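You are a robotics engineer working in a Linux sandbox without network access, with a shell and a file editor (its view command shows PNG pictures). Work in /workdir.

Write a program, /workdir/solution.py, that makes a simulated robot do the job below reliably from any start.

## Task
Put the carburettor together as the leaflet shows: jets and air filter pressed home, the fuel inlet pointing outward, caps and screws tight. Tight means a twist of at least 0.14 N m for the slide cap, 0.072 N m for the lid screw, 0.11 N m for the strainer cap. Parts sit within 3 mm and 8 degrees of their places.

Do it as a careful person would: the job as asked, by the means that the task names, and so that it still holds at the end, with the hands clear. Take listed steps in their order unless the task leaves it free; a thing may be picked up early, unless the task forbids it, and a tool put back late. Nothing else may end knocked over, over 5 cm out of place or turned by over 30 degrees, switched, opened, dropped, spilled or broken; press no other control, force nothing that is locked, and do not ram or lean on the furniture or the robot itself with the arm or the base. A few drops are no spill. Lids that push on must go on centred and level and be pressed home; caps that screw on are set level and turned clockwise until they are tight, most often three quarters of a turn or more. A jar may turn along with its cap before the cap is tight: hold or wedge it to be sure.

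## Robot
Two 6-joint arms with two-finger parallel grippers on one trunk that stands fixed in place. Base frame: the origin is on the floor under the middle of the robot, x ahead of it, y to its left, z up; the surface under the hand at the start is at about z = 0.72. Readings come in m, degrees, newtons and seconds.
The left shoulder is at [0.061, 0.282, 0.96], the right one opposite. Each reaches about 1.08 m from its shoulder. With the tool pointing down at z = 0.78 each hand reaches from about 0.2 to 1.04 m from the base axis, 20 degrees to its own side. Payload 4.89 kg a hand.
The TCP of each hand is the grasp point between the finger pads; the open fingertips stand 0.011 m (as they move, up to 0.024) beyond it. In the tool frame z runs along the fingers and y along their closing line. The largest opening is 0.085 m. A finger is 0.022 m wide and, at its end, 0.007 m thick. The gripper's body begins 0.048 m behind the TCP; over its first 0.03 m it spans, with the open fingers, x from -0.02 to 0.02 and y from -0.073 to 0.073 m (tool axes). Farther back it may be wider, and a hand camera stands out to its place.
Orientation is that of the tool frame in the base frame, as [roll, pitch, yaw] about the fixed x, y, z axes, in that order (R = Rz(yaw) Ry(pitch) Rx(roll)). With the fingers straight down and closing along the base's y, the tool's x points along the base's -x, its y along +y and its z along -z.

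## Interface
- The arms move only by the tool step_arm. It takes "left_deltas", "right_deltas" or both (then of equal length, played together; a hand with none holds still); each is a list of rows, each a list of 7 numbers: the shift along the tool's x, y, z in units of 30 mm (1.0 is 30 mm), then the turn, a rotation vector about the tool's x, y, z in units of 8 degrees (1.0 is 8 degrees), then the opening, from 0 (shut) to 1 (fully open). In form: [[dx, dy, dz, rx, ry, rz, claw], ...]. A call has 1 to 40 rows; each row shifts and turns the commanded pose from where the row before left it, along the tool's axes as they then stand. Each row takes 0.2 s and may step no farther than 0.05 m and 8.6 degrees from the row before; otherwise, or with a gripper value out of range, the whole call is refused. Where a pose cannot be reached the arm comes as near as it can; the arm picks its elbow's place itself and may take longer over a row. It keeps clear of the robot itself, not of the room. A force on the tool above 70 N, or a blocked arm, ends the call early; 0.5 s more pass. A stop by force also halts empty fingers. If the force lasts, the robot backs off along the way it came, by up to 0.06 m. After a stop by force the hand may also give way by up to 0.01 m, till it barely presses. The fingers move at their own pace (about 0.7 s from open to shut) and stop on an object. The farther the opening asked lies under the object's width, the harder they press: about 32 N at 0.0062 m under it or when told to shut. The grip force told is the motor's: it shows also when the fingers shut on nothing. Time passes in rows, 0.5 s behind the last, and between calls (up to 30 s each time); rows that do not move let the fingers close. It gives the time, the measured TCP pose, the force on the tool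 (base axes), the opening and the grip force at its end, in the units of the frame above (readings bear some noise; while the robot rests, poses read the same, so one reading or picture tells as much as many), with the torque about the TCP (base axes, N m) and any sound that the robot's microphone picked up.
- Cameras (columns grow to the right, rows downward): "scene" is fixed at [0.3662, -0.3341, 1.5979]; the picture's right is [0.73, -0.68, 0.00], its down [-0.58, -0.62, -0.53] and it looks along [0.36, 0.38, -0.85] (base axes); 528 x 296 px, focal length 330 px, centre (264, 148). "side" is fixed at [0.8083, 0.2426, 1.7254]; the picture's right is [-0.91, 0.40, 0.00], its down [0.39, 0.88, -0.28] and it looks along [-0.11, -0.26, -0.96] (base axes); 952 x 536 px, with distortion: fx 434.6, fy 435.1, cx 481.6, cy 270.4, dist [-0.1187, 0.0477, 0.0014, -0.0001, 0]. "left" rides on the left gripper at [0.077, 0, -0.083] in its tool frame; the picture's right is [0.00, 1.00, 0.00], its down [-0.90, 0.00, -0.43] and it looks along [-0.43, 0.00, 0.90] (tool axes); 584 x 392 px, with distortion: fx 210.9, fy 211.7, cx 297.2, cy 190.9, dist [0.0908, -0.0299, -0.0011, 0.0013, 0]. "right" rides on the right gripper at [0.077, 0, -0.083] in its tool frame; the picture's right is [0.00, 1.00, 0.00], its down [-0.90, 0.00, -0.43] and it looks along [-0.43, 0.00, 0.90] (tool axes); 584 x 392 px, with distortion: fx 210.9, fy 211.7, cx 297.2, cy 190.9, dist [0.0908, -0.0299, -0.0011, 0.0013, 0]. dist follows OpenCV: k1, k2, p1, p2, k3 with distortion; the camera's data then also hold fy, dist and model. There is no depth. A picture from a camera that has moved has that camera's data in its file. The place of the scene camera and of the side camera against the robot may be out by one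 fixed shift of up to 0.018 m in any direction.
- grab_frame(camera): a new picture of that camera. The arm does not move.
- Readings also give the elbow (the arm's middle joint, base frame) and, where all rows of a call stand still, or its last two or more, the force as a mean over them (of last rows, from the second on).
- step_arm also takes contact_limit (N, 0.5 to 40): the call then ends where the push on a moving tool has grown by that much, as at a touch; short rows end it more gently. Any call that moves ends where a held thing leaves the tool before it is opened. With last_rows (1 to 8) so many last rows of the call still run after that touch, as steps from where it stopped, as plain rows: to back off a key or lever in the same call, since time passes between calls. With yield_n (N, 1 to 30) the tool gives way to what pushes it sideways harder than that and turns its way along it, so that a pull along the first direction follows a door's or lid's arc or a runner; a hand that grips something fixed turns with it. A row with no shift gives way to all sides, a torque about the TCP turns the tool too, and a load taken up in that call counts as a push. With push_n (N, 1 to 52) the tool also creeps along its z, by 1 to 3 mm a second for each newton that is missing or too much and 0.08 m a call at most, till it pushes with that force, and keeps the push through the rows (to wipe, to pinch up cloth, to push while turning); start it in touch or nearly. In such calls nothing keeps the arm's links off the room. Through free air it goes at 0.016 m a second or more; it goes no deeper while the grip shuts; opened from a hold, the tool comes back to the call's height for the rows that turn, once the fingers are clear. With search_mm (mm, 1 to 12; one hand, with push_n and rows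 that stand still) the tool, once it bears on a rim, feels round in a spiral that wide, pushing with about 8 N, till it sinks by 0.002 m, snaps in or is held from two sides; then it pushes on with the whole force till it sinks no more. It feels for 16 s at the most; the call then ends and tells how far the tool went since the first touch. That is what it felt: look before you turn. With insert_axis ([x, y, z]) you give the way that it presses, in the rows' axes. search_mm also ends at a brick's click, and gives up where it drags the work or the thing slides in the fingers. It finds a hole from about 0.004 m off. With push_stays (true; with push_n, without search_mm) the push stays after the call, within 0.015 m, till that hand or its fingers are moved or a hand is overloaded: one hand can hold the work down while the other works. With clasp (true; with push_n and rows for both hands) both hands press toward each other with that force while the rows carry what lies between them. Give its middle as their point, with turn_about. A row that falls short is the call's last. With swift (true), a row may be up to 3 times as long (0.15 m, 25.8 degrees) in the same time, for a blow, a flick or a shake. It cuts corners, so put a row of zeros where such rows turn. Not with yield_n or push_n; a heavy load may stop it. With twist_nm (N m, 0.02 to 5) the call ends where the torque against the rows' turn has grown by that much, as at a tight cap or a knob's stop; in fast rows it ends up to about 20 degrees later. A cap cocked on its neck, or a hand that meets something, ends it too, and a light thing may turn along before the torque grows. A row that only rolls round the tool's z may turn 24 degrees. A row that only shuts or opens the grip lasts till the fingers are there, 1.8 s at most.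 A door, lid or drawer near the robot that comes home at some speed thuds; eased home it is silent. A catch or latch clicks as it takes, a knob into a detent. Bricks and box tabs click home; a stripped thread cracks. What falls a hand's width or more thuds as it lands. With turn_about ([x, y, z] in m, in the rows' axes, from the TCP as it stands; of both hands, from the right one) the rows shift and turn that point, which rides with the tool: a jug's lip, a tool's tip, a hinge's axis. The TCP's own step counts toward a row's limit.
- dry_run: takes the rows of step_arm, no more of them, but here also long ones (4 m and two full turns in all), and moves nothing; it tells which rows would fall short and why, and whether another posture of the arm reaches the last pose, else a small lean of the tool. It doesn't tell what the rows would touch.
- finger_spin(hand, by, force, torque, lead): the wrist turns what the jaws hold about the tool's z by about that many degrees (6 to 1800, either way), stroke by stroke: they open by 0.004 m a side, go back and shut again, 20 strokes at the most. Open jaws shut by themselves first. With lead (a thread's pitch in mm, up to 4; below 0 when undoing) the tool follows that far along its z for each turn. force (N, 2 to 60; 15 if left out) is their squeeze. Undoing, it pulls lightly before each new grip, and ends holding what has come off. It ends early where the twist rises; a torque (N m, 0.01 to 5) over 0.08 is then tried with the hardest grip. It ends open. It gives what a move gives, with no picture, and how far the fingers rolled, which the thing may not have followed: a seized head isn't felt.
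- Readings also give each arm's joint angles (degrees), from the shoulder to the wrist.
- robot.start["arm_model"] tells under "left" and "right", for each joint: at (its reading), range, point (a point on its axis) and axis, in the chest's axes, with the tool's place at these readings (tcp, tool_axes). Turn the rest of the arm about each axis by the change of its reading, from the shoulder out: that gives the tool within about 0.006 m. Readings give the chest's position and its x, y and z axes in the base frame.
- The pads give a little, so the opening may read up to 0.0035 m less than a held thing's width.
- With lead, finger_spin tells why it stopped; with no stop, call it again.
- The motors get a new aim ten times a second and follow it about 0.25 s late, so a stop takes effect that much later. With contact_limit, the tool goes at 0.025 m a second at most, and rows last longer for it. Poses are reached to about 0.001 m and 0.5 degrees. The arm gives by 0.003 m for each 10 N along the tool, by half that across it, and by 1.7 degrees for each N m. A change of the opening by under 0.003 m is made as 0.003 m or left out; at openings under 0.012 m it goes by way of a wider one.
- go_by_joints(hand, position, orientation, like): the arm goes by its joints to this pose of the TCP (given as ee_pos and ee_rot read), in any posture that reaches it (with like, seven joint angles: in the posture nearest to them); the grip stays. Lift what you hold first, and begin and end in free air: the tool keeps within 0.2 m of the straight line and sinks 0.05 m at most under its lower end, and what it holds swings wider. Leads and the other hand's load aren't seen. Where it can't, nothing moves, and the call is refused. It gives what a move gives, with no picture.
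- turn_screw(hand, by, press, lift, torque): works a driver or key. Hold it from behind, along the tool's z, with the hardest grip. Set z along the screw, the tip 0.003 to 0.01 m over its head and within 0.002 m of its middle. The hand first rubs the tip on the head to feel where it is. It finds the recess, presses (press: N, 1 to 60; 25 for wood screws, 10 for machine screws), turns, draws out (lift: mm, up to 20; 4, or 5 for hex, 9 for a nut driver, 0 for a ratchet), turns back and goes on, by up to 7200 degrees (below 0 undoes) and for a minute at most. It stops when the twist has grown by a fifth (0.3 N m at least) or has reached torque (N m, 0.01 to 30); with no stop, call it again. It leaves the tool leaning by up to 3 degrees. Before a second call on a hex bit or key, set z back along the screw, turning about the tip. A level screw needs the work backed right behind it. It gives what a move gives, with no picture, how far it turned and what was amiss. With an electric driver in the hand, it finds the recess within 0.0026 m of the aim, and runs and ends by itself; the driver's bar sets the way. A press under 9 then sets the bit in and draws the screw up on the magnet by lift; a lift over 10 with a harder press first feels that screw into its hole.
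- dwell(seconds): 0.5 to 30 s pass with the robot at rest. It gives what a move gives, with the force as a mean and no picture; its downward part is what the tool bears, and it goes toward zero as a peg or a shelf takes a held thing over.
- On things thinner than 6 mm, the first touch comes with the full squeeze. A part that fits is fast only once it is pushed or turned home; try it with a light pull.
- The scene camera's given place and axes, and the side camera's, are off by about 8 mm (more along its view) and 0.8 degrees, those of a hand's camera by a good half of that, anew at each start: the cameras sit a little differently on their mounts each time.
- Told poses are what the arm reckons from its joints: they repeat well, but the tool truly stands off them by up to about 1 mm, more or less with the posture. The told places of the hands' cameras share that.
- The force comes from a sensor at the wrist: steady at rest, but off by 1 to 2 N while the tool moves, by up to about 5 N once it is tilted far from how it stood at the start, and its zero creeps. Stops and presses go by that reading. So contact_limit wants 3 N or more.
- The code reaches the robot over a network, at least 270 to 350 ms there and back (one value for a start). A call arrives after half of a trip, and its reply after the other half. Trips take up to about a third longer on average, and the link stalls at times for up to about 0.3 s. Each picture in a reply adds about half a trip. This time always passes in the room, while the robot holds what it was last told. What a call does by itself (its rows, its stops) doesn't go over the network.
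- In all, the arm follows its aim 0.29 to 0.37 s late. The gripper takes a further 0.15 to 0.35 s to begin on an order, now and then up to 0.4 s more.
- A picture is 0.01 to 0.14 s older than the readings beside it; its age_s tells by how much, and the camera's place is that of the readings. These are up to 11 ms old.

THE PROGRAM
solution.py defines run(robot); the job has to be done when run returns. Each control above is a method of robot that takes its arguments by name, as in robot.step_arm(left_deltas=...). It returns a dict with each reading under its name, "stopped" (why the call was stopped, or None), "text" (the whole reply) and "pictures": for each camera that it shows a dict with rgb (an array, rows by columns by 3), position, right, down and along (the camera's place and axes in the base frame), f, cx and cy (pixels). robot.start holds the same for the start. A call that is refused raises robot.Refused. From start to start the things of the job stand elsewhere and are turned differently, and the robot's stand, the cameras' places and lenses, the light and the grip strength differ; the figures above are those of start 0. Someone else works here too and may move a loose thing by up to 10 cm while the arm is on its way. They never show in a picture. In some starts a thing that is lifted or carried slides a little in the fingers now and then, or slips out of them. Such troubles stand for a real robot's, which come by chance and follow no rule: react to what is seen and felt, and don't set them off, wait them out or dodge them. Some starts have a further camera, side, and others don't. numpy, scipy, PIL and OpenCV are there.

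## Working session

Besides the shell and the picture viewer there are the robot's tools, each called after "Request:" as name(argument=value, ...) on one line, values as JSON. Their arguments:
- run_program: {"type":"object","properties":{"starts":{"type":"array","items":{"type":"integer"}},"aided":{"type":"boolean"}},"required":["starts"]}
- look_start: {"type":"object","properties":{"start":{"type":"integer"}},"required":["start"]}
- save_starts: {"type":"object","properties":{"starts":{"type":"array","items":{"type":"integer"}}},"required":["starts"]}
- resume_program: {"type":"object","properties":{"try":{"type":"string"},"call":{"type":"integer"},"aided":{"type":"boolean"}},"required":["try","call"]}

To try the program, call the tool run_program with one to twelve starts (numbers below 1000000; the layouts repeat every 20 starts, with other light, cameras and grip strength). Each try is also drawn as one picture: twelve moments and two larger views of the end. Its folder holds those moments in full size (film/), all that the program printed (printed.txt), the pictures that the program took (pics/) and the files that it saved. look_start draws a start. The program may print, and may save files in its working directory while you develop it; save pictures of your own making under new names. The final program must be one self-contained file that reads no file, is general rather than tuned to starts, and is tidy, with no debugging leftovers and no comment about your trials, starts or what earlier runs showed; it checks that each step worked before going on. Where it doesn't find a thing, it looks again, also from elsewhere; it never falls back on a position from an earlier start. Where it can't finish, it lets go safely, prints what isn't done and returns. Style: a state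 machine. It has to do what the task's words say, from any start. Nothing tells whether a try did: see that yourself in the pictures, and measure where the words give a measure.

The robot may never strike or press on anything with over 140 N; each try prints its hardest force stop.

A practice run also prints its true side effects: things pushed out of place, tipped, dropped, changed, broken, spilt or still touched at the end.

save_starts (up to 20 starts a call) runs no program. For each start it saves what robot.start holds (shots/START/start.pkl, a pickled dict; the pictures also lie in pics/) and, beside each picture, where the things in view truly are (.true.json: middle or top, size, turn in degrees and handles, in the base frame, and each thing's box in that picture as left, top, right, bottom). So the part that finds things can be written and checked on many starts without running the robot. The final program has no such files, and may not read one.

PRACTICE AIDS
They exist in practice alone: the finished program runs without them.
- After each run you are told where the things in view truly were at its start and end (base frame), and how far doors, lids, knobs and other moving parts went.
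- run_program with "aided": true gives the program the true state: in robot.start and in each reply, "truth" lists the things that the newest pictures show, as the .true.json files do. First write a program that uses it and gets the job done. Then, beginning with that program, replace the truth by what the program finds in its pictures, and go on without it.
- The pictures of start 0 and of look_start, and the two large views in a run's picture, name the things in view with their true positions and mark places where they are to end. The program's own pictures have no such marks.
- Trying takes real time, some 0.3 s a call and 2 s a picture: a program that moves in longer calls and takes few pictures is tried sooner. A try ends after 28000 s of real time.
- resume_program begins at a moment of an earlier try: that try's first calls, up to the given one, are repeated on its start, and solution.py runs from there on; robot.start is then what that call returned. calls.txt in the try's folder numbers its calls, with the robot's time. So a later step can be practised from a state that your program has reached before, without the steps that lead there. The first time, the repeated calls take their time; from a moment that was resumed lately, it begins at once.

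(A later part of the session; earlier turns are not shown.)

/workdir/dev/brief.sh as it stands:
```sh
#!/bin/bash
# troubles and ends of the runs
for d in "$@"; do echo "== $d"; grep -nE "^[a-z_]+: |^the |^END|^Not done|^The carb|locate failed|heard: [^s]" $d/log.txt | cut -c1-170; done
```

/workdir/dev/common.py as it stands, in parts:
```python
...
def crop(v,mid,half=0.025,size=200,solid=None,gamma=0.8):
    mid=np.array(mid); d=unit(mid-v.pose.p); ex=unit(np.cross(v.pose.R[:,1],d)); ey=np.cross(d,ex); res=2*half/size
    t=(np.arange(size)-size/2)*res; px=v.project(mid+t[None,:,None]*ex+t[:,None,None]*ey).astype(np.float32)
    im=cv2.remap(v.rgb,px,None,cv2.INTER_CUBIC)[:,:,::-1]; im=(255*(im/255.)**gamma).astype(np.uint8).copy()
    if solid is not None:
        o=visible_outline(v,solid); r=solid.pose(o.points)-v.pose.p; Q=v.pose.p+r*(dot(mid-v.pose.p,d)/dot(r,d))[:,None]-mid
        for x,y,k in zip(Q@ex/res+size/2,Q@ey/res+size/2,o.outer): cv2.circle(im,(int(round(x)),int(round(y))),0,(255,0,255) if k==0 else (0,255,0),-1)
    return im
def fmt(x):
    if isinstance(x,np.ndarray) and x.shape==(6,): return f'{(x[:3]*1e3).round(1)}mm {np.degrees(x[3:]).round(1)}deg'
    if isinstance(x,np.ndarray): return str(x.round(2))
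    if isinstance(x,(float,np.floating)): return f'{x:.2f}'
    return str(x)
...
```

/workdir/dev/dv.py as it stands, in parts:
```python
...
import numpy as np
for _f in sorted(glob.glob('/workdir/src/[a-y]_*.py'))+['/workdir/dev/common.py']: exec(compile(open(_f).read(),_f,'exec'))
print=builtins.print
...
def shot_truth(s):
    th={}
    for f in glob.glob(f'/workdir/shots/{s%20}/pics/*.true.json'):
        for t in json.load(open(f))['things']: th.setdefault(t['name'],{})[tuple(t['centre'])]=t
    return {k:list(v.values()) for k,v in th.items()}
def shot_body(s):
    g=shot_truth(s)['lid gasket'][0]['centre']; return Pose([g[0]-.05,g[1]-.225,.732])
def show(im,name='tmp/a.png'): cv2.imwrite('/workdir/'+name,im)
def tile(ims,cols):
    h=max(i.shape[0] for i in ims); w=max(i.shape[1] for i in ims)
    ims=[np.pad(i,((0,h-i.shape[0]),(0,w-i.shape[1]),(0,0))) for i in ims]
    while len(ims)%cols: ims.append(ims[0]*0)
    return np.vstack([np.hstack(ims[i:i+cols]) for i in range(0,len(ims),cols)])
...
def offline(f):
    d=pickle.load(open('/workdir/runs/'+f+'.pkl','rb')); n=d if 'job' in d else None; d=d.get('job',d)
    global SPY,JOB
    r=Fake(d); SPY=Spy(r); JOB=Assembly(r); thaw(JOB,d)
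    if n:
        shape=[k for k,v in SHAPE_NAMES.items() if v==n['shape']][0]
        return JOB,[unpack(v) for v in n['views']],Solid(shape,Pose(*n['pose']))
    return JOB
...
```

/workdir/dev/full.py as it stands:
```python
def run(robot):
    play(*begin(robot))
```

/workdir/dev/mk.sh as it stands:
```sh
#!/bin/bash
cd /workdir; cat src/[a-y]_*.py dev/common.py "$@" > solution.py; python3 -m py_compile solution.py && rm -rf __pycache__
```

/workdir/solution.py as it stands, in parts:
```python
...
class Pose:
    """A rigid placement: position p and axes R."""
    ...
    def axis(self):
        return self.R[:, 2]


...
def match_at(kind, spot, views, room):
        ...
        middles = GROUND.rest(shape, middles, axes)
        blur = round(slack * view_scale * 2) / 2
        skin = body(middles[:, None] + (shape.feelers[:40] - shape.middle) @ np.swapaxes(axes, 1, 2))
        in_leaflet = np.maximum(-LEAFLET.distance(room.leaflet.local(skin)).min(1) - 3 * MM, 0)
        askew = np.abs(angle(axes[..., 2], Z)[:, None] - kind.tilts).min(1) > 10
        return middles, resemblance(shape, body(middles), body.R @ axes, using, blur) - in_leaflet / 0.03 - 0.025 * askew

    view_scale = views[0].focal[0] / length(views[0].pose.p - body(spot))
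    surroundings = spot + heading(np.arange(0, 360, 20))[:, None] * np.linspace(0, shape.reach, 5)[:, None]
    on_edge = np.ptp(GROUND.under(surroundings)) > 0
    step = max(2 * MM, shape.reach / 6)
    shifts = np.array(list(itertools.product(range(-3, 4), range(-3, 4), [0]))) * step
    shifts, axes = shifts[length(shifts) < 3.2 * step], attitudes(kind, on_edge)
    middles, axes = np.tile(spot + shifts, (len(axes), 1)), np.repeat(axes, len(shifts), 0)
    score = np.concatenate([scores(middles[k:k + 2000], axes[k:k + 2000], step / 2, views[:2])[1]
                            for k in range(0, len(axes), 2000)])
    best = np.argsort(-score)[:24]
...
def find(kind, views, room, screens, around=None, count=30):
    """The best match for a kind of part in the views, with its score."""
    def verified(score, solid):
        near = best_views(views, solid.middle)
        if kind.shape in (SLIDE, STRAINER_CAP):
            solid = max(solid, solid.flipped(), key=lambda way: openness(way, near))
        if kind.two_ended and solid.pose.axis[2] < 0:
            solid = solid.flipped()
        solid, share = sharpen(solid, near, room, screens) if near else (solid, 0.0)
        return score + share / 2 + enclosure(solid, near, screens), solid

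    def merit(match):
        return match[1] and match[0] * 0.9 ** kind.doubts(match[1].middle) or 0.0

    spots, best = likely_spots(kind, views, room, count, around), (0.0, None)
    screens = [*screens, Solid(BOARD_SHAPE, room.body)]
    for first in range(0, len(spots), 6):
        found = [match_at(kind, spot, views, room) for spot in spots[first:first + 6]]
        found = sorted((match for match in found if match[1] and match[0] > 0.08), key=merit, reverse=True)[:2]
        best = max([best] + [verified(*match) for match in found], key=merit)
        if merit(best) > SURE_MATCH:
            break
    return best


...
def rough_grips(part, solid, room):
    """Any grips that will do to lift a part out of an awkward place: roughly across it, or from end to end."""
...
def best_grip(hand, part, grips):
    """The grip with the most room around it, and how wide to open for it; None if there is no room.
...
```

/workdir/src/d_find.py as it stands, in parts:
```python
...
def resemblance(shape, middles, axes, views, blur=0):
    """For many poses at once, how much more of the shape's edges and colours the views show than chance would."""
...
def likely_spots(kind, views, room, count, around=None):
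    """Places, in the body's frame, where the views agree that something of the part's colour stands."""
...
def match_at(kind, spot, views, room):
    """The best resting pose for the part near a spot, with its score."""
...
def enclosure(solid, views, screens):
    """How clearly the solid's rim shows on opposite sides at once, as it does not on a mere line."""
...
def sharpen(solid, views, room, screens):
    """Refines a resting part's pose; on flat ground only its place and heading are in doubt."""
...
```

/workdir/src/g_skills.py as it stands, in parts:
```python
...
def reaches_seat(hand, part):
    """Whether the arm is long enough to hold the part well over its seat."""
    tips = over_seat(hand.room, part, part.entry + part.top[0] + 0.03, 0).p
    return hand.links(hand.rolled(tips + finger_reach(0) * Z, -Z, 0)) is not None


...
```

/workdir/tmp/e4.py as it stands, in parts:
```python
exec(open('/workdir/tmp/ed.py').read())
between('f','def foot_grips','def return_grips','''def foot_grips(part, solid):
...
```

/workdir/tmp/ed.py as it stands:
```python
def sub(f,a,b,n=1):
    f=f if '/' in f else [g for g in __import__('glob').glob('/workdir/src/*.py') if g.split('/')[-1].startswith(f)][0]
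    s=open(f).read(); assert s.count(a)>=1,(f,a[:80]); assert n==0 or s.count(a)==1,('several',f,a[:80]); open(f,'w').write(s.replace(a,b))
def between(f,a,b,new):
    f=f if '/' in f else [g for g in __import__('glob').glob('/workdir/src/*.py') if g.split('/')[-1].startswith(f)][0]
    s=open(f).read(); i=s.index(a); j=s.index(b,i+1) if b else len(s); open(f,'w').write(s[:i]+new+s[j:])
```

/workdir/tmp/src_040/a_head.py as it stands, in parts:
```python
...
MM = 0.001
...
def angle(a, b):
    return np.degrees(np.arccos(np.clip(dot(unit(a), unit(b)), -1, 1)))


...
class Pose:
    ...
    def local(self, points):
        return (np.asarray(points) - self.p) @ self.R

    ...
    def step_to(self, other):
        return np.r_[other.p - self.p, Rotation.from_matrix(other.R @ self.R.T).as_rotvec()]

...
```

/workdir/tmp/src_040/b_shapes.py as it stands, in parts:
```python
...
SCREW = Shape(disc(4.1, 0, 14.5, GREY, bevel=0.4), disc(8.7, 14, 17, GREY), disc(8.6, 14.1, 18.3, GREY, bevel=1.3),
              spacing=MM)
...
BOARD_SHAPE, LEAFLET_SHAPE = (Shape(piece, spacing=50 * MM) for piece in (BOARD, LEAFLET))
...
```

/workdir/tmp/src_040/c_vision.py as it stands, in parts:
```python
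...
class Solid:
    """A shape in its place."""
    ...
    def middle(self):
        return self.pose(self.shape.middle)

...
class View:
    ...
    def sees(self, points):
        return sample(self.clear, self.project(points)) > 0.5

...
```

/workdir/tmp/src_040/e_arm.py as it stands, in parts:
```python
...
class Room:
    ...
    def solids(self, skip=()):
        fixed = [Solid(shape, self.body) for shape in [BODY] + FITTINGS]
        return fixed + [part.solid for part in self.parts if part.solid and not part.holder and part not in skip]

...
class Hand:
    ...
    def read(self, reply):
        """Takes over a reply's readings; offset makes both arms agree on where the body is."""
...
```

```bash
cd /workdir; sed -n 196,236p runs/040_start43/log.txt | cut -c1-170 | grep -v "recover\|choose"; grep "survey.*screw \[\|survey.*screw [01]" runs/040_start43/log.txt | head -4; python3 - <<'E'
exec(open('/workdir/dev/dv.py').read())
t=shot_truth(3); b=shot_body(3)
for x in t['lid screw']: print(x, b.local(np.array(x['centre']))/MM)
print([ (k,v[0]['centre'],v[0].get('yaw')) for k,v in t.items() if 'leaf' in k])
E
ls runs/040_start43/*survey*
```

```text
547 insert near lid screw  t=1532 real=1055
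   552: lowered True [-30.08  53.96  69.97] [0.  1.4 1.2] 
      [553 step_arm] the right tool went since the first touch: [-0.0001, -0.0002, 0.0] | stopped in row 6 (right hand): it sank and bears again, or is held from two side
   553: searched [-29.99  54.08  69.97] [0.8 1.6 1.3] 
553 release near lid screw  t=1545 real=1063
555 press_home near lid screw  t=1548 real=1065
   558: touch -0.10 -0.10 [0.9 1.2 1.8] 
   TRUE lid screw [-29.7  54.6  79.7] 127.0 0 [71. 89.]
   TRUE lid screw [126.3 306.6  -3.3] -26.0 128 [-12.   6.]
560 locate far lid screw  t=1557 real=1069
   567: locate 3 0.61 78.81  | err [ 33.  -70.9  -5.3] tilt 80/128
   573: locate 3 0.83 80.23  | err [ 0.2  2.3 -4.1] tilt 84/128
   580: locate failed 0.48  | err [  34.  -114.7   -5.1] tilt 80/128
locate: the far lid screw is not to be seen
582 survey far lid screw  t=1641 real=1151
   616: survey screwdriver 0.98 [-109.9  -235.31   11.4 ]  | err [ 0.7 -0.9 -3.3] tilt 86/0
   616: survey air filter 1.30 [ -20.62 -338.66   19.86]  | err [ 1.  -0.3 -0.9] tilt 0/0
   616: survey strainer cap 1.47 [-107.78  220.31    8.02]  | err [ 0.9 -0.3 -0.7] tilt 0/0
   616: survey strainer 1.01 [ 96.96 295.9    9.31]  | err [ 0.7 -0.8 -0.4] tilt 0/0
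   616: survey far lid screw 0.63 [156.94 -67.64  -7.95]  | err [ 186.6 -122.3  -87.7] tilt 80/0
616 locate far lid screw  t=1718 real=1207
   624: locate 3 0.65 140.90  | err [187.8  18.6 -87.9] tilt 80/0
   631: locate 3 0.65 24.76  | err [189.2  -6.1 -87.9] tilt 80/0
   637: locate 3 0.70 133.42  | err [ 185.8 -139.5  -88.1] tilt 80/0
locate: the far lid screw is not to be seen
639 survey far lid screw  t=1841 real=1282
   672: survey screwdriver 0.92 [-109.46 -235.16   12.32]  | err [ 1.2 -0.8 -2.4] tilt 87/0
   672: survey air filter 1.27 [ -20.92 -338.71   19.69]  | err [ 0.7 -0.3 -1. ] tilt 0/0
   672: survey strainer cap 1.41 [-107.92  220.33    8.17]  | err [ 0.8 -0.3 -0.6] tilt 0/0
   672: survey strainer 0.89 [ 96.94 296.08   9.64]  | err [ 0.7 -0.6 -0.1] tilt 0/0
   672: survey far lid screw 0.88 [126.74 306.93  -3.4 ]  | err [ 0.5  0.3 -0.1] tilt 130/128
672 locate far lid screw  t=1921 real=1344
   682: locate failed 0.53  | err [ 32.6 -83.7  -5.2] tilt 80/128
locate: the far lid screw is not to be seen
684 survey far lid screw  t=1989 real=1367
   89: survey near lid screw 0.96 [-25.92 318.62   3.4 ]  | err [ 0.8 -0.   0.7] tilt 80/80
   89: survey far lid screw 0.88 [126.49 307.22  -3.26]  | err [1.2 0.6 0. ] tilt 131/128
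   616: survey far lid screw 0.63 [156.94 -67.64  -7.95]  | err [ 186.6 -122.3  -87.7] tilt 80/0
   672: survey far lid screw 0.88 [126.74 306.93  -3.4 ]  | err [ 0.5  0.3 -0.1] tilt 130/128
{'name': 'lid screw', 'centre': [0.664, 0.468, 0.735], 'size': [0.009, 0.009, 0.018], 'yaw': 84.0, 'tilt': 80, 'foot_top_z': [0.728, 0.743], 'box': [395, 206, 404, 214]} [-26. 318.   3.]
{'name': 'lid screw', 'centre': [0.816, 0.456, 0.729], 'size': [0.009, 0.009, 0.018], 'yaw': -25.0, 'tilt': 128, 'foot_top_z': [0.72, 0.738]} [126. 306.  -3.]
[]
runs/040_start43/n0089_survey.pkl
runs/040_start43/n0616_survey.pkl
runs/040_start43/n0672_survey.pkl
runs/040_start43/n0718_survey.pkl
runs/040_start43/n0778_survey.pkl
runs/040_start43/n0836_survey.pkl
runs/040_start43/n0880_survey.pkl
runs/040_start43/n0938_survey.pkl
runs/040_start43/n0998_survey.pkl
runs/040_start43/n1053_survey.pkl
runs/040_start43/n1113_survey.pkl
```

```bash
cd /workdir; cat > tmp/g8.py <<'E'
exec(open('/workdir/dev/dv.py').read())
job0=offline('040_start43/c0672'); true=job0.part.solid if job0.part.solid else None
true=[p for p in job0.room.parts if p.name=='far lid screw'][0].solid
ims=[]
for f in ['n0567_locate','n0573_locate','n0682_locate failed']:
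    job,views,solid=offline('040_start43/'+f); room=job.room; part=job.part
    part.false_leads=[]
    ims+=[crop(v,true.middle,.025,240,true) for v in views]+[np.zeros((240,240,3),np.uint8)]*(3-len(views))
    screens=room.solids([part])
    print(f,[ (room.body.local(v.pose.p)/MM).round() for v in views],[v.sees(true.middle[None]) for v in views])
    print(likely_spots(part,views,room,5,(true.middle,.02))/MM)
    sc,s=match_at(part,room.body.local(true.middle),views,room); print(sc,s and ((room.body.local(s.middle)/MM).round(1),angle(s.pose.axis,Z)))
    s2,share=sharpen(true,views,room,screens+[Solid(BOARD_SHAPE, room.body)]); print(share,enclosure(s2,views,screens+[Solid(BOARD_SHAPE, room.body)]),resemblance(SCREW,s2.middle[None],s2.pose.R[None],views),fmt(true.pose.step_to(s2.pose)))
show(tile(ims,3))
E
python3 tmp/g8.py
```

```text
n0567_locate [array([150., 380., 102.]), array([ 51., 309., 102.]), array([144., 234., 103.])] [array([ True]), array([ True]), array([ True])]
[[130.7427 304.9314  -8.    ]
 [139.7427 286.9314  -8.    ]
 [121.7427 286.9314  -8.    ]
 [106.7427 295.9314   4.    ]
 [145.7427 310.9314  -8.    ]]
0.3159990927217083 (array([126.5, 306.5,  -2.9]), np.float64(129.161515584529))
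0.6379928315412187 0.2681224058857454 [0.3158] [-0.6 -0.5 -0.5]mm [-0.1 -2.9  1.6]deg
n0573_locate [array([172., 187., 114.]), array([126., 190., 112.]), array([175., 283., 136.])] [array([ True]), array([ True]), array([ True])]
[[130.7427 304.9314  -8.    ]
 [145.7427 307.9314  -8.    ]]
0.4043786202622385 (array([126.7, 306.1,  -3. ]), np.float64(128.9886589228609))
0.6752767527675276 0.3491376931136622 [0.4256] [-0.4 -0.5 -0.8]mm [ 0.9 -1.1  1.5]deg
n0682_locate failed [array([151., 380., 104.]), array([ 53., 311., 104.]), array([146., 234., 104.])] [array([ True]), array([ True]), array([ True])]
[[130.7427 304.9314  -8.    ]
 [121.7427 289.9314  -8.    ]
 [145.7427 316.9314  -8.    ]
 [142.7427 286.9314  -8.    ]]
0.4148346621209292 (array([126.6, 306.5,  -2.8]), np.float64(131.29081207336233))
0.7148014440433214 0.33262906737742315 [0.4205] [-0.3 -0.6  0. ]mm [ 1.  -0.5  1.4]deg
```

View /workdir/tmp/a.png

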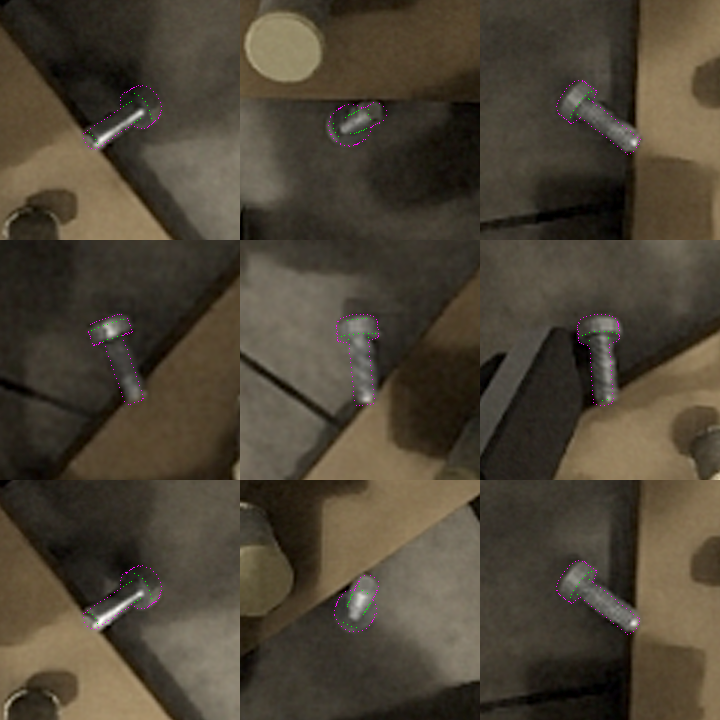

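```bash
cd /workdir; cat > tmp/e5.py <<'E'
exec(open('/workdir/tmp/ed.py').read())
sub('d','np.linspace(0, shape.reach, 5)[:, None]','np.linspace(0, shape.reach + 5 * MM, 6)[:, None]')
sub('d','''    screens = [*screens, Solid(BOARD_SHAPE, room.body)]
''','''    screens = [*screens, Solid(BOARD_SHAPE, room.body)]
    if kind.solid and kind.solid.pose.axis[2] < 0.99:
        spots = np.vstack([room.body.local(kind.solid.middle), spots])
''')
E
python3 tmp/e5.py; cat > tmp/g9.py <<'E'
exec(open('/workdir/dev/dv.py').read())
job0=offline('040_start43/c0672'); true=[p for p in job0.room.parts if p.name=='far lid screw'][0].solid
for f in ['n0567_locate','n0682_locate failed']:
    job,views,solid=offline('040_start43/'+f); room=job.room; part=job.part
    part.false_leads=[]; part.solid=true
    sc,s=find(part,views,room,room.solids([part]),(true.middle,.02),2); print(sc,room.body.local(s.middle)/MM,angle(s.pose.axis,Z))
    part.solid=s
    g=best_grip(job.hands[1],part,rough_grips(part,s,room)); print(g, reaches_seat(job.hands[0],part),reaches_seat(job.hands[1],part))
for b in [(.69,.15),(.74,.1),(.64,.15),(.74,.05),(.69,.1),(.64,.05)]:
    room.body=Pose((*b,.732)); print(b,[[p.name for p in room.parts if not reaches_seat(h,p)] for h in job.hands])
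E
python3 tmp/g9.py
cat > dev/final.py <<'E'
"""Builds the tidy solution.py: the sources without the logging calls."""
import ast,glob,re
text=''.join(open(f).read() for f in sorted(glob.glob('/workdir/src/[a-y]_*.py')))
drop=set()
for n in ast.walk(ast.parse(text)):
    if isinstance(n,ast.Expr) and isinstance(n.value,ast.Call) and getattr(n.value.func,'id','') in ('note','tr','dump'):
        drop|=set(range(n.lineno-1,n.end_lineno))
text='\n'.join(l for k,l in enumerate(text.split('\n')) if k not in drop)
text=re.sub(r'\n{4,}','\n\n\n',text)
compile(text,'solution.py','exec'); open('/workdir/solution.py','w').write(text); print(len(text.split('\n')),'lines')
E
python3 dev/final.py; python3 -m pyflakes solution.py 2>&1 | head; dev/mk.sh dev/full.py
```

```text
0.9045912432101002 [126.5576 306.5673  -3.6588] 126.87245697246541
Grip(purpose='rough', pose=<__main__.Pose object at 0x7f82706f61b0>, width=np.float64(0.00918231897298118), cost=np.float64(2.4574144185010676), opening=np.float64(0.02118231897298118), grounded=np.True_) False True
1.1143307375400748 [126.5835 306.6157  -3.3639] 129.93765730412832
Grip(purpose='rough', pose=<__main__.Pose object at 0x7f826e52bfb0>, width=np.float64(0.009106310428809387), cost=np.float64(2.4172937504506353), opening=np.float64(0.021106310428809387), grounded=np.True_) False True
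(0.69, 0.15) [['far lid screw'], []]
(0.74, 0.1) [['far lid screw', 'screwdriver'], []]
(0.64, 0.15) [[], []]
(0.74, 0.05) [[], []]
(0.69, 0.1) [[], []]
(0.64, 0.05) [[], []]
2168 lines
python3.13: No module named pyflakes
```

Request:
run_program(starts=[61,62,63,64,68,70,74,77,78,79], aided=true)

```text
start 61: the program ran to its end; ended at 3064 s after 981 calls; force stops 0; side effects: none; picture: runs/041_start61/film.png
truly, at the start (base frame, m): throttle slide middle [0.791, 0.086, 0.75], turned -98.0 degrees; slide spring middle [0.715, -0.035, 0.748], turned -142.0 degrees; float middle [0.8, 0.139, 0.749], turned 155.0 degrees; lid gasket middle [0.74, 0.375, 0.745], turned -90.0 degrees; chamber lid middle [0.724, 0.471, 0.748], turned 165.0 degrees; fuel strainer middle [0.637, 0.419, 0.742], turned 144.0 degrees; slide cap middle [0.582, 0.056, 0.743], turned 59.0 degrees; main jet middle [0.721, -0.064, 0.737], turned -56.0 degrees; idle jet middle [0.794, -0.02, 0.736], turned 24.0 degrees; air filter middle [0.669, -0.151, 0.753], turned -165.0 degrees; lid screw middle [0.703, 0.556, 0.723], turned 128.0 degrees; lid screw middle [0.593, 0.207, 0.735], turned -144.0 degrees; strainer cap middle [0.655, 0.53, 0.741], turned 98.0 degrees; cross screwdriver middle [0.58, -0.085, 0.747], turned -90.0 degrees; carburettor body middle [0.69, 0.15, 0.775], turned -90.0 degrees; carburettor board middle [0.675, 0.15, 0.739], turned -90.0 degrees
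truly, at the end (base frame, m): lid gasket middle [0.69, 0.204, 0.807], turned -91.0 degrees; chamber lid middle [0.69, 0.208, 0.823], turned -89.0 degrees; slide cap middle [0.69, 0.15, 0.821], turned 21.0 degrees; main jet middle [0.704, 0.116, 0.793], turned -133.0 degrees; idle jet middle [0.676, 0.116, 0.797], turned -163.0 degrees; air filter middle [0.638, 0.151, 0.815], turned 63.0 degrees; lid screw middle [0.66, 0.204, 0.808], turned 95.0 degrees; lid screw middle [0.72, 0.204, 0.808], turned -160.0 degrees; strainer cap middle [0.69, 0.204, 0.841], turned 65.0 degrees; old engine middle [0.685, -0.606, 0.852], turned -90.0 degrees; cross screwdriver middle [0.58, -0.084, 0.747], turned -90.0 degrees

start 62: the program ran to its end; ended at 2907 s after 956 calls; force stops 0; side effects: none; picture: runs/041_start62/film.png
truly, at the start (base frame, m): throttle slide middle [0.777, -0.079, 0.75], turned -36.0 degrees; slide spring middle [0.834, 0.071, 0.748], turned -147.0 degrees; float middle [0.743, 0.214, 0.749], turned 136.0 degrees; lid gasket middle [0.79, 0.275, 0.745], turned -90.0 degrees; chamber lid middle [0.839, 0.383, 0.748], turned 143.0 degrees; fuel strainer middle [0.691, 0.264, 0.742], turned -84.0 degrees; slide cap middle [0.697, -0.159, 0.743], turned 20.0 degrees; main jet middle [0.849, -0.146, 0.737], turned 14.0 degrees; idle jet middle [0.861, -0.033, 0.736], turned 84.0 degrees; air filter middle [0.753, -0.283, 0.753], turned -117.0 degrees; lid screw middle [0.639, 0.17, 0.735], turned 90.0 degrees; lid screw middle [0.721, 0.33, 0.735], turned 90.0 degrees; strainer cap middle [0.758, 0.482, 0.73], turned -104.0 degrees; cross screwdriver middle [0.63, -0.185, 0.747], turned -90.0 degrees; carburettor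 body middle [0.74, 0.05, 0.775], turned -90.0 degrees; carburettor board middle [0.725, 0.05, 0.739], turned -90.0 degrees
truly, at the end (base frame, m): lid gasket middle [0.739, 0.104, 0.807], turned -91.0 degrees; chamber lid middle [0.74, 0.108, 0.823], turned -91.0 degrees; slide cap middle [0.74, 0.05, 0.821], turned -52.0 degrees; main jet middle [0.754, 0.016, 0.793], turned -121.0 degrees; idle jet middle [0.726, 0.016, 0.797], turned -166.0 degrees; air filter middle [0.688, 0.05, 0.815], turned 88.0 degrees; strainer cap middle [0.74, 0.104, 0.841], turned -118.0 degrees; cross screwdriver middle [0.63, -0.185, 0.745], turned -88.0 degrees

start 63: the program ran to its end; ended at 1348 s after 468 calls; force stops 0; side effects: none; picture: runs/041_start63/film.png
truly, at the start (base frame, m): throttle slide middle [0.772, -0.037, 0.75], turned 35.0 degrees; slide spring middle [0.789, 0.125, 0.748], turned 8.0 degrees; float middle [0.795, 0.315, 0.749], turned 116.0 degrees; lid gasket middle [0.74, 0.375, 0.745], turned -90.0 degrees; chamber lid middle [0.738, 0.529, 0.748], turned 179.0 degrees; fuel strainer middle [0.787, 0.446, 0.742], turned -94.0 degrees; slide cap middle [0.743, -0.214, 0.743], turned 73.0 degrees; main jet middle [0.793, 0.005, 0.737], turned -55.0 degrees; idle jet middle [0.833, 0.079, 0.724], turned -157.0 degrees; air filter middle [0.669, -0.189, 0.753], turned 142.0 degrees; lid screw middle [0.664, 0.468, 0.735], turned 84.0 degrees; lid screw middle [0.816, 0.456, 0.729], turned -25.0 degrees; strainer cap middle [0.582, 0.37, 0.741], turned -151.0 degrees; cross screwdriver middle [0.58, -0.085, 0.747], turned -90.0 degrees; carburettor body middle [0.69, 0.15, 0.775], turned -90.0 degrees; carburettor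 board middle [0.675, 0.15, 0.739], turned -90.0 degrees
truly, at the end (base frame, m): throttle slide middle [0.69, 0.15, 0.792], turned 37.0 degrees; slide spring middle [0.73, 0.3, 0.748], turned 119.0 degrees; float middle [0.795, 0.315, 0.749], turned 116.0 degrees; lid gasket middle [0.74, 0.375, 0.745], turned -90.0 degrees; chamber lid middle [0.738, 0.529, 0.748], turned 179.0 degrees; fuel strainer middle [0.787, 0.446, 0.742], turned -94.0 degrees; slide cap middle [0.743, -0.214, 0.743], turned 73.0 degrees; main jet middle [0.793, 0.005, 0.737], turned -55.0 degrees; idle jet middle [0.833, 0.079, 0.724], turned -157.0 degrees; air filter middle [0.669, -0.189, 0.753], turned 142.0 degrees; strainer cap middle [0.582, 0.37, 0.741], turned -151.0 degrees; old engine middle [0.685, -0.606, 0.852], turned -90.0 degrees; cross screwdriver middle [0.58, -0.085, 0.747], turned -90.0 degrees

start 64: the program ran to its end; ended at 3172 s after 1001 calls; force stops 0; side effects: none; picture: runs/041_start64/film.png
truly, at the start (base frame, m): throttle slide middle [0.792, 0.137, 0.75], turned 97.0 degrees; slide spring middle [0.684, -0.113, 0.748], turned -175.0 degrees; float middle [0.779, 0.204, 0.749], turned -18.0 degrees; lid gasket middle [0.74, 0.275, 0.745], turned -90.0 degrees; chamber lid middle [0.827, 0.368, 0.742], turned 175.0 degrees; fuel strainer middle [0.741, 0.357, 0.742], turned -174.0 degrees; slide cap middle [0.825, -0.204, 0.737], turned 134.0 degrees; main jet middle [0.802, -0.061, 0.737], turned 6.0 degrees; idle jet middle [0.741, -0.083, 0.736], turned 49.0 degrees; air filter middle [0.723, -0.281, 0.753], turned -107.0 degrees; lid screw middle [0.625, 0.234, 0.735], turned 59.0 degrees; lid screw middle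 [0.584, 0.23, 0.735], turned -149.0 degrees; strainer cap middle [0.647, 0.435, 0.741], turned -58.0 degrees; cross screwdriver middle [0.58, -0.185, 0.747], turned -90.0 degrees; carburettor body middle [0.69, 0.05, 0.775], turned -90.0 degrees; carburettor board middle [0.675, 0.05, 0.739], turned -90.0 degrees
truly, at the end (base frame, m): lid gasket middle [0.691, 0.104, 0.807], turned -89.0 degrees; chamber lid middle [0.69, 0.108, 0.823], turned -88.0 degrees; slide cap middle [0.691, 0.051, 0.821], turned -41.0 degrees; main jet middle [0.705, 0.017, 0.793], turned -123.0 degrees; idle jet middle [0.677, 0.017, 0.797], turned 163.0 degrees; air filter middle [0.639, 0.05, 0.815], turned 95.0 degrees; lid screw middle [0.661, 0.105, 0.808], turned -96.0 degrees; strainer cap middle [0.69, 0.104, 0.841], turned 60.0 degrees; cross screwdriver middle [0.582, -0.184, 0.747], turned -90.0 degrees

start 68: the program ran to its end; ended at 3001 s after 965 calls; force stops 0; side effects: none; picture: runs/041_start68/film.png
truly, at the start (base frame, m): throttle slide middle [0.734, -0.021, 0.75], turned -65.0 degrees; slide spring middle [0.796, -0.007, 0.748], turned -133.0 degrees; float middle [0.704, 0.238, 0.749], turned 77.0 degrees; lid gasket middle [0.74, 0.325, 0.745], turned -90.0 degrees; chamber lid middle [0.72, 0.5, 0.745], turned 102.0 degrees; fuel strainer middle [0.585, 0.273, 0.742], turned -21.0 degrees; slide cap middle [0.781, -0.186, 0.743], turned -13.0 degrees; main jet middle [0.72, -0.073, 0.737], turned 27.0 degrees; idle jet middle [0.7, -0.04, 0.736], turned 2.0 degrees; air filter middle [0.704, -0.175, 0.753], turned 116.0 degrees; lid screw middle [0.585, 0.096, 0.735], turned -160.0 degrees; lid screw middle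 [0.624, 0.352, 0.735], turned 21.0 degrees; strainer cap middle [0.796, 0.455, 0.741], turned 102.0 degrees; cross screwdriver middle [0.58, -0.135, 0.747], turned -90.0 degrees; mudguard middle [0.853, -0.549, 0.789], turned -90.0 degrees; carburettor body middle [0.69, 0.1, 0.775], turned -90.0 degrees
truly, at the end (base frame, m): lid gasket middle [0.691, 0.154, 0.807], turned 88.0 degrees; chamber lid middle [0.691, 0.158, 0.823], turned -90.0 degrees; slide cap middle [0.691, 0.1, 0.821], turned -157.0 degrees; main jet middle [0.705, 0.066, 0.793], turned -149.0 degrees; idle jet middle [0.677, 0.066, 0.797], turned -136.0 degrees; air filter middle [0.639, 0.1, 0.815], turned -43.0 degrees; lid screw middle [0.66, 0.154, 0.808], turned 55.0 degrees; strainer cap middle [0.691, 0.154, 0.841], turned 35.0 degrees; cross screwdriver middle [0.582, -0.135, 0.747], turned -90.0 degrees; old engine middle [0.685, -0.656, 0.852], turned -90.0 degrees

start 70: the program ran to its end; ended at 2810 s after 948 calls; force stops 0; side effects: none; picture: runs/041_start70/film.png
truly, at the start (base frame, m): throttle slide middle [0.759, 0.177, 0.75], turned 84.0 degrees; slide spring middle [0.776, 0.125, 0.735], turned 87.0 degrees; float middle [0.633, 0.284, 0.749], turned -115.0 degrees; lid gasket middle [0.69, 0.375, 0.745], turned -90.0 degrees; chamber lid middle [0.693, 0.52, 0.748], turned 26.0 degrees; fuel strainer middle [0.616, 0.564, 0.726], turned 176.0 degrees; slide cap middle [0.674, -0.125, 0.743], turned -117.0 degrees; main jet middle [0.672, -0.042, 0.737], turned -157.0 degrees; idle jet middle [0.744, 0.072, 0.736], turned 13.0 degrees; air filter middle [0.645, -0.199, 0.753], turned 77.0 degrees; lid screw middle [0.566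, 0.352, 0.735], turned 74.0 degrees; lid screw middle [0.603, 0.491, 0.735], turned 73.0 degrees; strainer cap middle [0.571, 0.39, 0.741], turned 2.0 degrees; cross screwdriver middle [0.53, -0.085, 0.747], turned -90.0 degrees; carburettor body middle [0.64, 0.15, 0.775], turned -90.0 degrees; carburettor board middle [0.625, 0.15, 0.739], turned -90.0 degrees
truly, at the end (base frame, m): lid gasket middle [0.639, 0.204, 0.807], turned 88.0 degrees; chamber lid middle [0.639, 0.205, 0.825], turned -92.0 degrees; fuel strainer middle [0.616, 0.564, 0.726], turned 176.0 degrees; slide cap middle [0.64, 0.15, 0.821], turned 53.0 degrees; main jet middle [0.654, 0.116, 0.793], turned -27.0 degrees; idle jet middle [0.626, 0.116, 0.797], turned -167.0 degrees; air filter middle [0.576, -0.128, 0.753], turned 73.0 degrees; lid screw middle [0.545, 0.29, 0.735], turned 143.0 degrees; lid screw middle [0.609, 0.204, 0.812], turned 109.0 degrees; strainer cap middle [0.571, 0.39, 0.741], turned 2.0 degrees; old engine middle [0.635, -0.606, 0.852], turned -90.0 degrees; cross screwdriver middle [0.53, -0.085, 0.747], turned -90.0 degrees; carburettor body middle [0.64, 0.15, 0.775], turned -90.0 degrees; carburettor board middle [0.625, 0.15, 0.739], turned -90.0 degrees

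start 74: the program ran to its end; ended at 2658 s after 996 calls; force stops 0; side effects: none; picture: runs/041_start74/film.png
truly, at the start (base frame, m): throttle slide middle [0.84, -0.007, 0.75], turned -163.0 degrees; slide spring middle [0.766, -0.091, 0.748], turned 20.0 degrees; float middle [0.842, 0.25, 0.749], turned -114.0 degrees; lid gasket middle [0.79, 0.325, 0.745], turned -90.0 degrees; chamber lid middle [0.812, 0.463, 0.748], turned 9.0 degrees; fuel strainer middle [0.755, 0.405, 0.742], turned 134.0 degrees; slide cap middle [0.873, -0.161, 0.737], turned 102.0 degrees; main jet middle [0.779, -0.048, 0.737], turned 68.0 degrees; idle jet middle [0.725, -0.057, 0.736], turned 9.0 degrees; air filter middle [0.712, -0.248, 0.753], turned -138.0 degrees; lid screw middle [0.795, 0.403, 0.735], turned 38.0 degrees; lid screw middle [0.82, 0.378, 0.735], turned -88.0 degrees; strainer cap middle [0.669, 0.281, 0.741], turned 14.0 degrees; cross screwdriver middle [0.63, -0.135, 0.747], turned -90.0 degrees; carburettor body middle [0.74, 0.1, 0.775], turned -90.0 degrees; carburettor board middle [0.725, 0.1, 0.739], turned -90.0 degrees
truly, at the end (base frame, m): lid gasket middle [0.74, 0.153, 0.807], turned -90.0 degrees; chamber lid middle [0.74, 0.157, 0.823], turned -90.0 degrees; fuel strainer middle [0.755, 0.405, 0.742], turned 134.0 degrees; slide cap middle [0.74, 0.099, 0.821], turned 38.0 degrees; main jet middle [0.754, 0.065, 0.793], turned -122.0 degrees; idle jet middle [0.726, 0.065, 0.797], turned 165.0 degrees; air filter middle [0.712, -0.248, 0.753], turned -138.0 degrees; lid screw middle [0.811, 0.259, 0.735], turned 118.0 degrees; lid screw middle [0.71, 0.153, 0.812], turned 119.0 degrees; strainer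 cap middle [0.669, 0.281, 0.741], turned 14.0 degrees; cross screwdriver middle [0.63, -0.135, 0.747], turned -90.0 degrees

start 77: the program ran to its end; ended at 2882 s after 989 calls; force stops 0; side effects: none; picture: runs/041_start77/film.png
truly, at the start (base frame, m): throttle slide middle [0.843, -0.142, 0.75], turned 123.0 degrees; slide spring middle [0.849, -0.081, 0.748], turned -68.0 degrees; float middle [0.772, 0.19, 0.749], turned 124.0 degrees; lid gasket middle [0.79, 0.275, 0.745], turned -90.0 degrees; chamber lid middle [0.828, 0.352, 0.748], turned 87.0 degrees; fuel strainer middle [0.784, 0.455, 0.726], turned 0.0 degrees; slide cap middle [0.788, -0.278, 0.743], turned -154.0 degrees; main jet middle [0.721, -0.065, 0.737], turned -43.0 degrees; idle jet middle [0.718, 0.167, 0.736], turned -73.0 degrees; air filter middle [0.693, -0.252, 0.753], turned -179.0 degrees; lid screw middle [0.646, 0.247, 0.735], turned 53.0 degrees; lid screw middle [0.817, 0.417, 0.735], turned 164.0 degrees; strainer cap middle [0.711, 0.482, 0.73], turned -165.0 degrees; cross screwdriver middle [0.63, -0.185, 0.747], turned -90.0 degrees; carburettor body middle [0.74, 0.05, 0.775], turned -90.0 degrees; mudguard middle [0.903, -0.599, 0.789], turned -90.0 degrees
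truly, at the end (base frame, m): float middle [0.741, 0.103, 0.789], turned -114.0 degrees; lid gasket middle [0.743, 0.104, 0.81], turned -96.0 degrees; chamber lid middle [0.828, 0.352, 0.748], turned 87.0 degrees; fuel strainer middle [0.784, 0.455, 0.726], turned 0.0 degrees; slide cap middle [0.741, 0.05, 0.821], turned 51.0 degrees; main jet middle [0.755, 0.016, 0.793], turned 24.0 degrees; idle jet middle [0.727, 0.016, 0.797], turned 115.0 degrees; air filter middle [0.693, -0.252, 0.753], turned -179.0 degrees; lid screw middle [0.647, 0.247, 0.735], turned 53.0 degrees; lid screw middle [0.817, 0.417, 0.735], turned 164.0 degrees; strainer cap middle [0.711, 0.482, 0.73], turned -165.0 degrees; cross screwdriver middle [0.63, -0.185, 0.747], turned -90.0 degrees

start 78: the program ran to its end; ended at 2989 s after 1004 calls; force stops 0; side effects: none; picture: runs/041_start78/film.png
truly, at the start (base frame, m): throttle slide middle [0.793, 0.184, 0.75], turned 162.0 degrees; slide spring middle [0.777, -0.109, 0.748], turned -177.0 degrees; float middle [0.677, 0.264, 0.749], turned -60.0 degrees; lid gasket middle [0.74, 0.325, 0.745], turned -90.0 degrees; chamber lid middle [0.725, 0.422, 0.748], turned -56.0 degrees; fuel strainer middle [0.633, 0.397, 0.742], turned -128.0 degrees; slide cap middle [0.828, -0.216, 0.731], turned -28.0 degrees; main jet middle [0.664, -0.064, 0.737], turned 62.0 degrees; idle jet middle [0.797, -0.005, 0.736], turned 75.0 degrees; air filter middle [0.721, -0.262, 0.753], turned 166.0 degrees; lid screw middle [0.765, 0.487, 0.734], turned -25.0 degrees; lid screw middle [0.644, 0.462, 0.735], turned -167.0 degrees; strainer cap middle [0.582, 0.21, 0.741], turned -9.0 degrees; cross screwdriver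 middle [0.58, -0.135, 0.747], turned -90.0 degrees; carburettor body middle [0.69, 0.1, 0.775], turned -90.0 degrees; carburettor board middle [0.675, 0.1, 0.739], turned -90.0 degrees
truly, at the end (base frame, m): lid gasket middle [0.69, 0.154, 0.807], turned -91.0 degrees; chamber lid middle [0.69, 0.158, 0.823], turned -88.0 degrees; slide cap middle [0.69, 0.1, 0.821], turned 160.0 degrees; main jet middle [0.704, 0.066, 0.793], turned -118.0 degrees; idle jet middle [0.676, 0.066, 0.797], turned -163.0 degrees; air filter middle [0.638, 0.1, 0.815], turned 43.0 degrees; lid screw middle [0.66, 0.154, 0.808], turned 110.0 degrees; strainer cap middle [0.69, 0.154, 0.841], turned -80.0 degrees; cross screwdriver middle [0.581, -0.135, 0.747], turned -90.0 degrees; old engine middle [0.685, -0.656, 0.852], turned -90.0 degrees

start 79: the program ran to its end; ended at 3256 s after 1043 calls; force stops 0; side effects: none; picture: runs/041_start79/film.png
truly, at the start (base frame, m): throttle slide middle [0.817, -0.091, 0.75], turned -123.0 degrees; slide spring middle [0.876, -0.156, 0.725], turned -85.0 degrees; float middle [0.853, -0.014, 0.749], turned 174.0 degrees; lid gasket middle [0.79, 0.275, 0.745], turned -90.0 degrees; chamber lid middle [0.88, 0.363, 0.744], turned 52.0 degrees; fuel strainer middle [0.645, -0.013, 0.742], turned -89.0 degrees; slide cap middle [0.84, -0.244, 0.743], turned 173.0 degrees; main jet middle [0.778, -0.082, 0.737], turned 21.0 degrees; idle jet middle [0.712, -0.102, 0.736], turned -6.0 degrees; air filter middle [0.731, -0.195, 0.753], turned 28.0 degrees; lid screw middle [0.635, 0.229, 0.735], turned 50.0 degrees; lid screw middle [0.635, 0.154, 0.735], turned -165.0 degrees; strainer cap middle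 [0.685, 0.374, 0.741], turned 88.0 degrees; cross screwdriver middle [0.63, -0.185, 0.747], turned -90.0 degrees; carburettor body middle [0.74, 0.05, 0.775], turned -90.0 degrees; carburettor board middle [0.725, 0.05, 0.739], turned -90.0 degrees
truly, at the end (base frame, m): lid gasket middle [0.74, 0.104, 0.807], turned 89.0 degrees; chamber lid middle [0.74, 0.108, 0.823], turned -90.0 degrees; slide cap middle [0.74, 0.05, 0.821], turned 7.0 degrees; main jet middle [0.754, 0.016, 0.793], turned -121.0 degrees; idle jet middle [0.726, 0.016, 0.797], turned -168.0 degrees; air filter middle [0.688, 0.05, 0.815], turned -125.0 degrees; strainer cap middle [0.74, 0.104, 0.841], turned 19.0 degrees; cross screwdriver middle [0.631, -0.184, 0.747], turned -90.0 degrees
```

```bash
cd /workdir; dev/brief.sh runs/041_* | cut -c1-150 | grep -v "heard: thud"
```

```text
== runs/041_start61
88:hand_over: the right arm did not get through: stopped in row 13 (right hand): the held thing left the tool; the commanded pose is now the measured 
98:pick: the main jet did not come up
364:The carburettor is together.
365:END 981 None real=2152
== runs/041_start62
210:hand_over: the left arm did not get through: stopped in row 4 (left hand): the held thing left the tool; the commanded pose is now the measured on
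262:align: the left arm did not get through: stopped in row 12 (left hand): the held thing left the tool; the commanded pose is now the measured one
357:The carburettor is together.
358:END 956 None real=2061
== runs/041_start63
33:align: the right arm did not get through: stopped in row 19 (right hand): the held thing left the tool; the commanded pose is now the measured one
68:insert: the spring does not go in
77:insert: the spring does not go in
102:insert: the spring does not go in
111:insert: the spring does not go in
136:insert: the spring does not go in
145:insert: the spring does not go in
170:insert: the spring does not go in
179:insert: the spring does not go in
184:Not done: spring, slide cap, main jet, idle jet, float, gasket, lid, near lid screw, far lid screw, screwdriver, strainer, strainer cap, air filte
185:END 468 None real=1037
== runs/041_start64
211:the near lid screw does not sit right
291:drive: the far lid screw did not tighten: the bit has slid off the head
300:drive: the far lid screw did not tighten: no touch within 4 cm
395:The carburettor is together.
396:END 1001 None real=2299
== runs/041_start68
363:The carburettor is together.
364:END 965 None real=2165
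== runs/041_start70
218:the near lid screw does not sit right
238:the near lid screw does not sit right
244:pick: the fingers shut to 0.0 mm, not on the near lid screw
247:   634: locate failed 0.38  | err [-131.5  -84.8  -86.5] tilt 81/15
248:locate: the near lid screw is not to be seen
283:insert: the near lid screw does not go in
292:insert: the near lid screw does not go in
309:insert: the near lid screw does not go in
318:insert: the near lid screw does not go in
363:insert: the near lid screw does not go in
366:Not done: near lid screw, far lid screw, screwdriver, strainer, strainer cap, air filter.
367:END 948 None real=2044
== runs/041_start74
152:align: the left arm did not get through: stopped in row 11 (left hand): the held thing left the tool; the commanded pose is now the measured one
217:pick: the fingers shut to 0.0 mm, not on the near lid screw
267:set_aside: the left arm did not get through: stopped in row 13 (left hand): the held thing left the tool; the commanded pose is now the measured o
367:Not done: far lid screw, screwdriver, strainer, strainer cap, air filter.
368:END 996 None real=1784
== runs/041_start77
92:set_aside: the right arm did not get through: stopped in row 16 (right hand): the held thing left the tool; the commanded pose is now the measured 
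175:align: the right arm did not get through: stopped in row 1 (left hand): the held thing left the tool; the commanded pose is now the measured one
178:   485: locate failed 0.00 
179:locate: the gasket is not to be seen
191:locate: the gasket is not to be seen
203:locate: the gasket is not to be seen
215:locate: the gasket is not to be seen
227:locate: the gasket is not to be seen
239:locate: the gasket is not to be seen
251:locate: the gasket is not to be seen
263:locate: the gasket is not to be seen
275:locate: the gasket is not to be seen
287:locate: the gasket is not to be seen
299:locate: the gasket is not to be seen
311:locate: the gasket is not to be seen
323:locate: the gasket is not to be seen
335:locate: the gasket is not to be seen
338:Not done: gasket, lid, near lid screw, far lid screw, screwdriver, strainer, strainer cap, air filter.
339:END 989 None real=2129
== runs/041_start78
191:pick: the fingers shut to 0.0 mm, not on the near lid screw
199:pick: the fingers shut to 0.0 mm, not on the near lid screw
207:pick: the fingers shut to 0.0 mm, not on the near lid screw
371:The carburettor is together.
372:END 1004 None real=2144
== runs/041_start79
313:press_home: the strainer is not on its seat
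384:The carburettor is together.
385:END 1043 None real=2240
```

```bash
cd /workdir; sed -n 22,112p runs/041_start63/log.txt | cut -c1-175 | grep -v "recover\|choose\|carry"
```

```text
   96: survey far lid screw 0.78 [126.73 306.72  -2.77]  | err [ 0.7 -0.4  0.3] tilt 136/128
96 locate throttle slide  t=221 real=378
   103: locate 3 1.52 1.71  | err [-0.2 -0.8 -0.3] tilt 0/0
103 pick throttle slide  t=269 real=394
   103: grip right ready 31.00 0 0.05 False 
   110: pre-grasp 0.92 0.26  | err [-0.5 -0.8 -0.4] tilt 0/0
   111: approach False -0.04 
114 align throttle slide  t=298 real=404
      [115 step_arm] stopped in row 19 (right hand): the held thing left the tool; the commanded pose is now the measured one
align: the right arm did not get through: stopped in row 19 (right hand): the held thing left the tool; the commanded pose is now the measured one
117 locate throttle slide  t=305 real=408
   124: locate 3 0.70 53.04  | err [-5.5  4.4 -0.9] tilt 90/90
   130: locate 3 1.62 7.50  | err [ 0.  -0.5 -0.7] tilt 90/90
130 pick throttle slide  t=342 real=429
   130: grip right passing 31.00 0.00 0.00 True 
   134: pre-grasp 0.77 0.44  | err [-0.1 -0.6 -1.1] tilt 90/90
   135: approach True -1.16 
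139 hand_over throttle slide  t=365 real=439
   147: passing 2 0.68 [-0.4 -1.5 -0.3]mm [-0.  -0.3  0.3]deg  | err [-0.5 -1.  -0.7] tilt 46/134
   153: taker False [-0.29 -0.17 -0.02] 
158 align throttle slide  t=411 real=467
   168: held 2 0.76 [ 0.7 -1.   0.3]mm [ 0.1 -0.1  0. ]deg  | err [-0.7 -0.3 -0.9] tilt 0/180
171 insert throttle slide  t=454 real=496
   176: lowered False [-0.11  0.42 59.98] [-0.1  1.5  0. ] 
176 release throttle slide  t=463 real=501
178 press_home throttle slide  t=467 real=502
   181: touch -0.00 -0.00 [-1.3  0.8  0.8] 
   TRUE throttle slide [ 0.1  1.1 59.9] 40.0 180 [42. 78.]
183 locate spring  t=478 real=508
   190: locate 3 1.50 0.43  | err [-0.1 -0.8  0. ] tilt 0/0
190 pick spring  t=500 real=522
   190: grip right ready 23.00 0 0.08 False 
   195: pre-grasp 0.68 0.28  | err [-0.2 -0.6 -0.2] tilt 0/0
   196: approach False -0.31 
199 align spring  t=524 real=533
   210: held 2 0.74 [-0.  -1.3  0.3]mm [-0.   0.1 -0. ]deg  | err [ 0.5 -1.2 -0.5] tilt 0/1
213 insert spring  t=565 real=560
   217: lowered True [-0.21  0.26 77.99] [ 0.6 -0.1  1. ] 
      [218 step_arm] the right tool went since the first touch: [-0.0028, 0.0003, 0.0]
   218: searched [-2.44  0.06 77.7 ] [ 1.4 -1.8  5. ] 
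insert: the spring does not go in
221 align spring  t=594 real=585
   226: held 2 0.79 [-0.5 -0.1 -0.6]mm [0.1 0.1 0. ]deg  | err [-0.1 -0.8 -0.8] tilt 0/0
227 insert spring  t=617 real=599
   232: lowered True [ 0.67  0.24 77.3 ] [0.7 0.3 0.2] 
      [233 step_arm] the right tool went since the first touch: [-0.0029, -0.0003, 0.0]
   233: searched [-1.8  -0.28 77.4 ] [ 2.  -1.7  6.5] 
insert: the spring does not go in
236 set_aside spring  t=647 real=621
240 locate spring  t=658 real=626
   247: locate 3 1.54 0.33  | err [ 0.2 -1.1 -0.3] tilt 0/0
247 pick spring  t=682 real=636
   247: grip left rough 22.96 0.00 0.00 False 
   250: pre-grasp 0.86 0.19  | err [ 0.3 -1.1 -0.4] tilt 0/0
   251: approach False -0.38 
254 set_aside spring  t=698 real=643
258 locate spring  t=706 real=647
   265: locate 3 1.61 0.66  | err [-0.3 -1.3 -0.3] tilt 0/0
265 pick spring  t=724 real=656
   265: grip left ready 23.00 0 0.00 False 
   268: pre-grasp 0.84 0.33  | err [-0.2 -1.  -0.5] tilt 0/0
   269: approach False -0.12 
272 align spring  t=739 real=661
   279: held 2 0.73 [-0.  -0.3  0.8]mm [-0.7 -0.7  0. ]deg  | err [-0.1 -0.3 -0.1] tilt 1/1
280 insert spring  t=772 real=681
   285: lowered True [ 0.79 -1.11 77.33] [-0.4  0.7  0. ] 
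      [286 step_arm] the left tool went since the first touch: [-0.0028, -0.0002, -0.0001]
   286: searched [-1.66 -1.68 77.33] [-0.5 -1.7  6.2] 
insert: the spring does not go in
289 align spring  t=802 real=703
   295: held 2 0.69 [ 0.5 -0.2 -0.2]mm [-0.  -0.1  0. ]deg  | err [-1.  -0.5 -0.1] tilt 0/1
297 insert spring  t=834 real=723
   302: lowered True [ 0.77 -0.14 77.09] [-0.6  0.3  1. ] 
      [303 step_arm] the left tool went since the first touch: [0.0002, 0.0032, 0.0]
   303: searched [ 1.31  3.06 76.99] [-1.7 -0.5  5.5] 
insert: the spring does not go in
```

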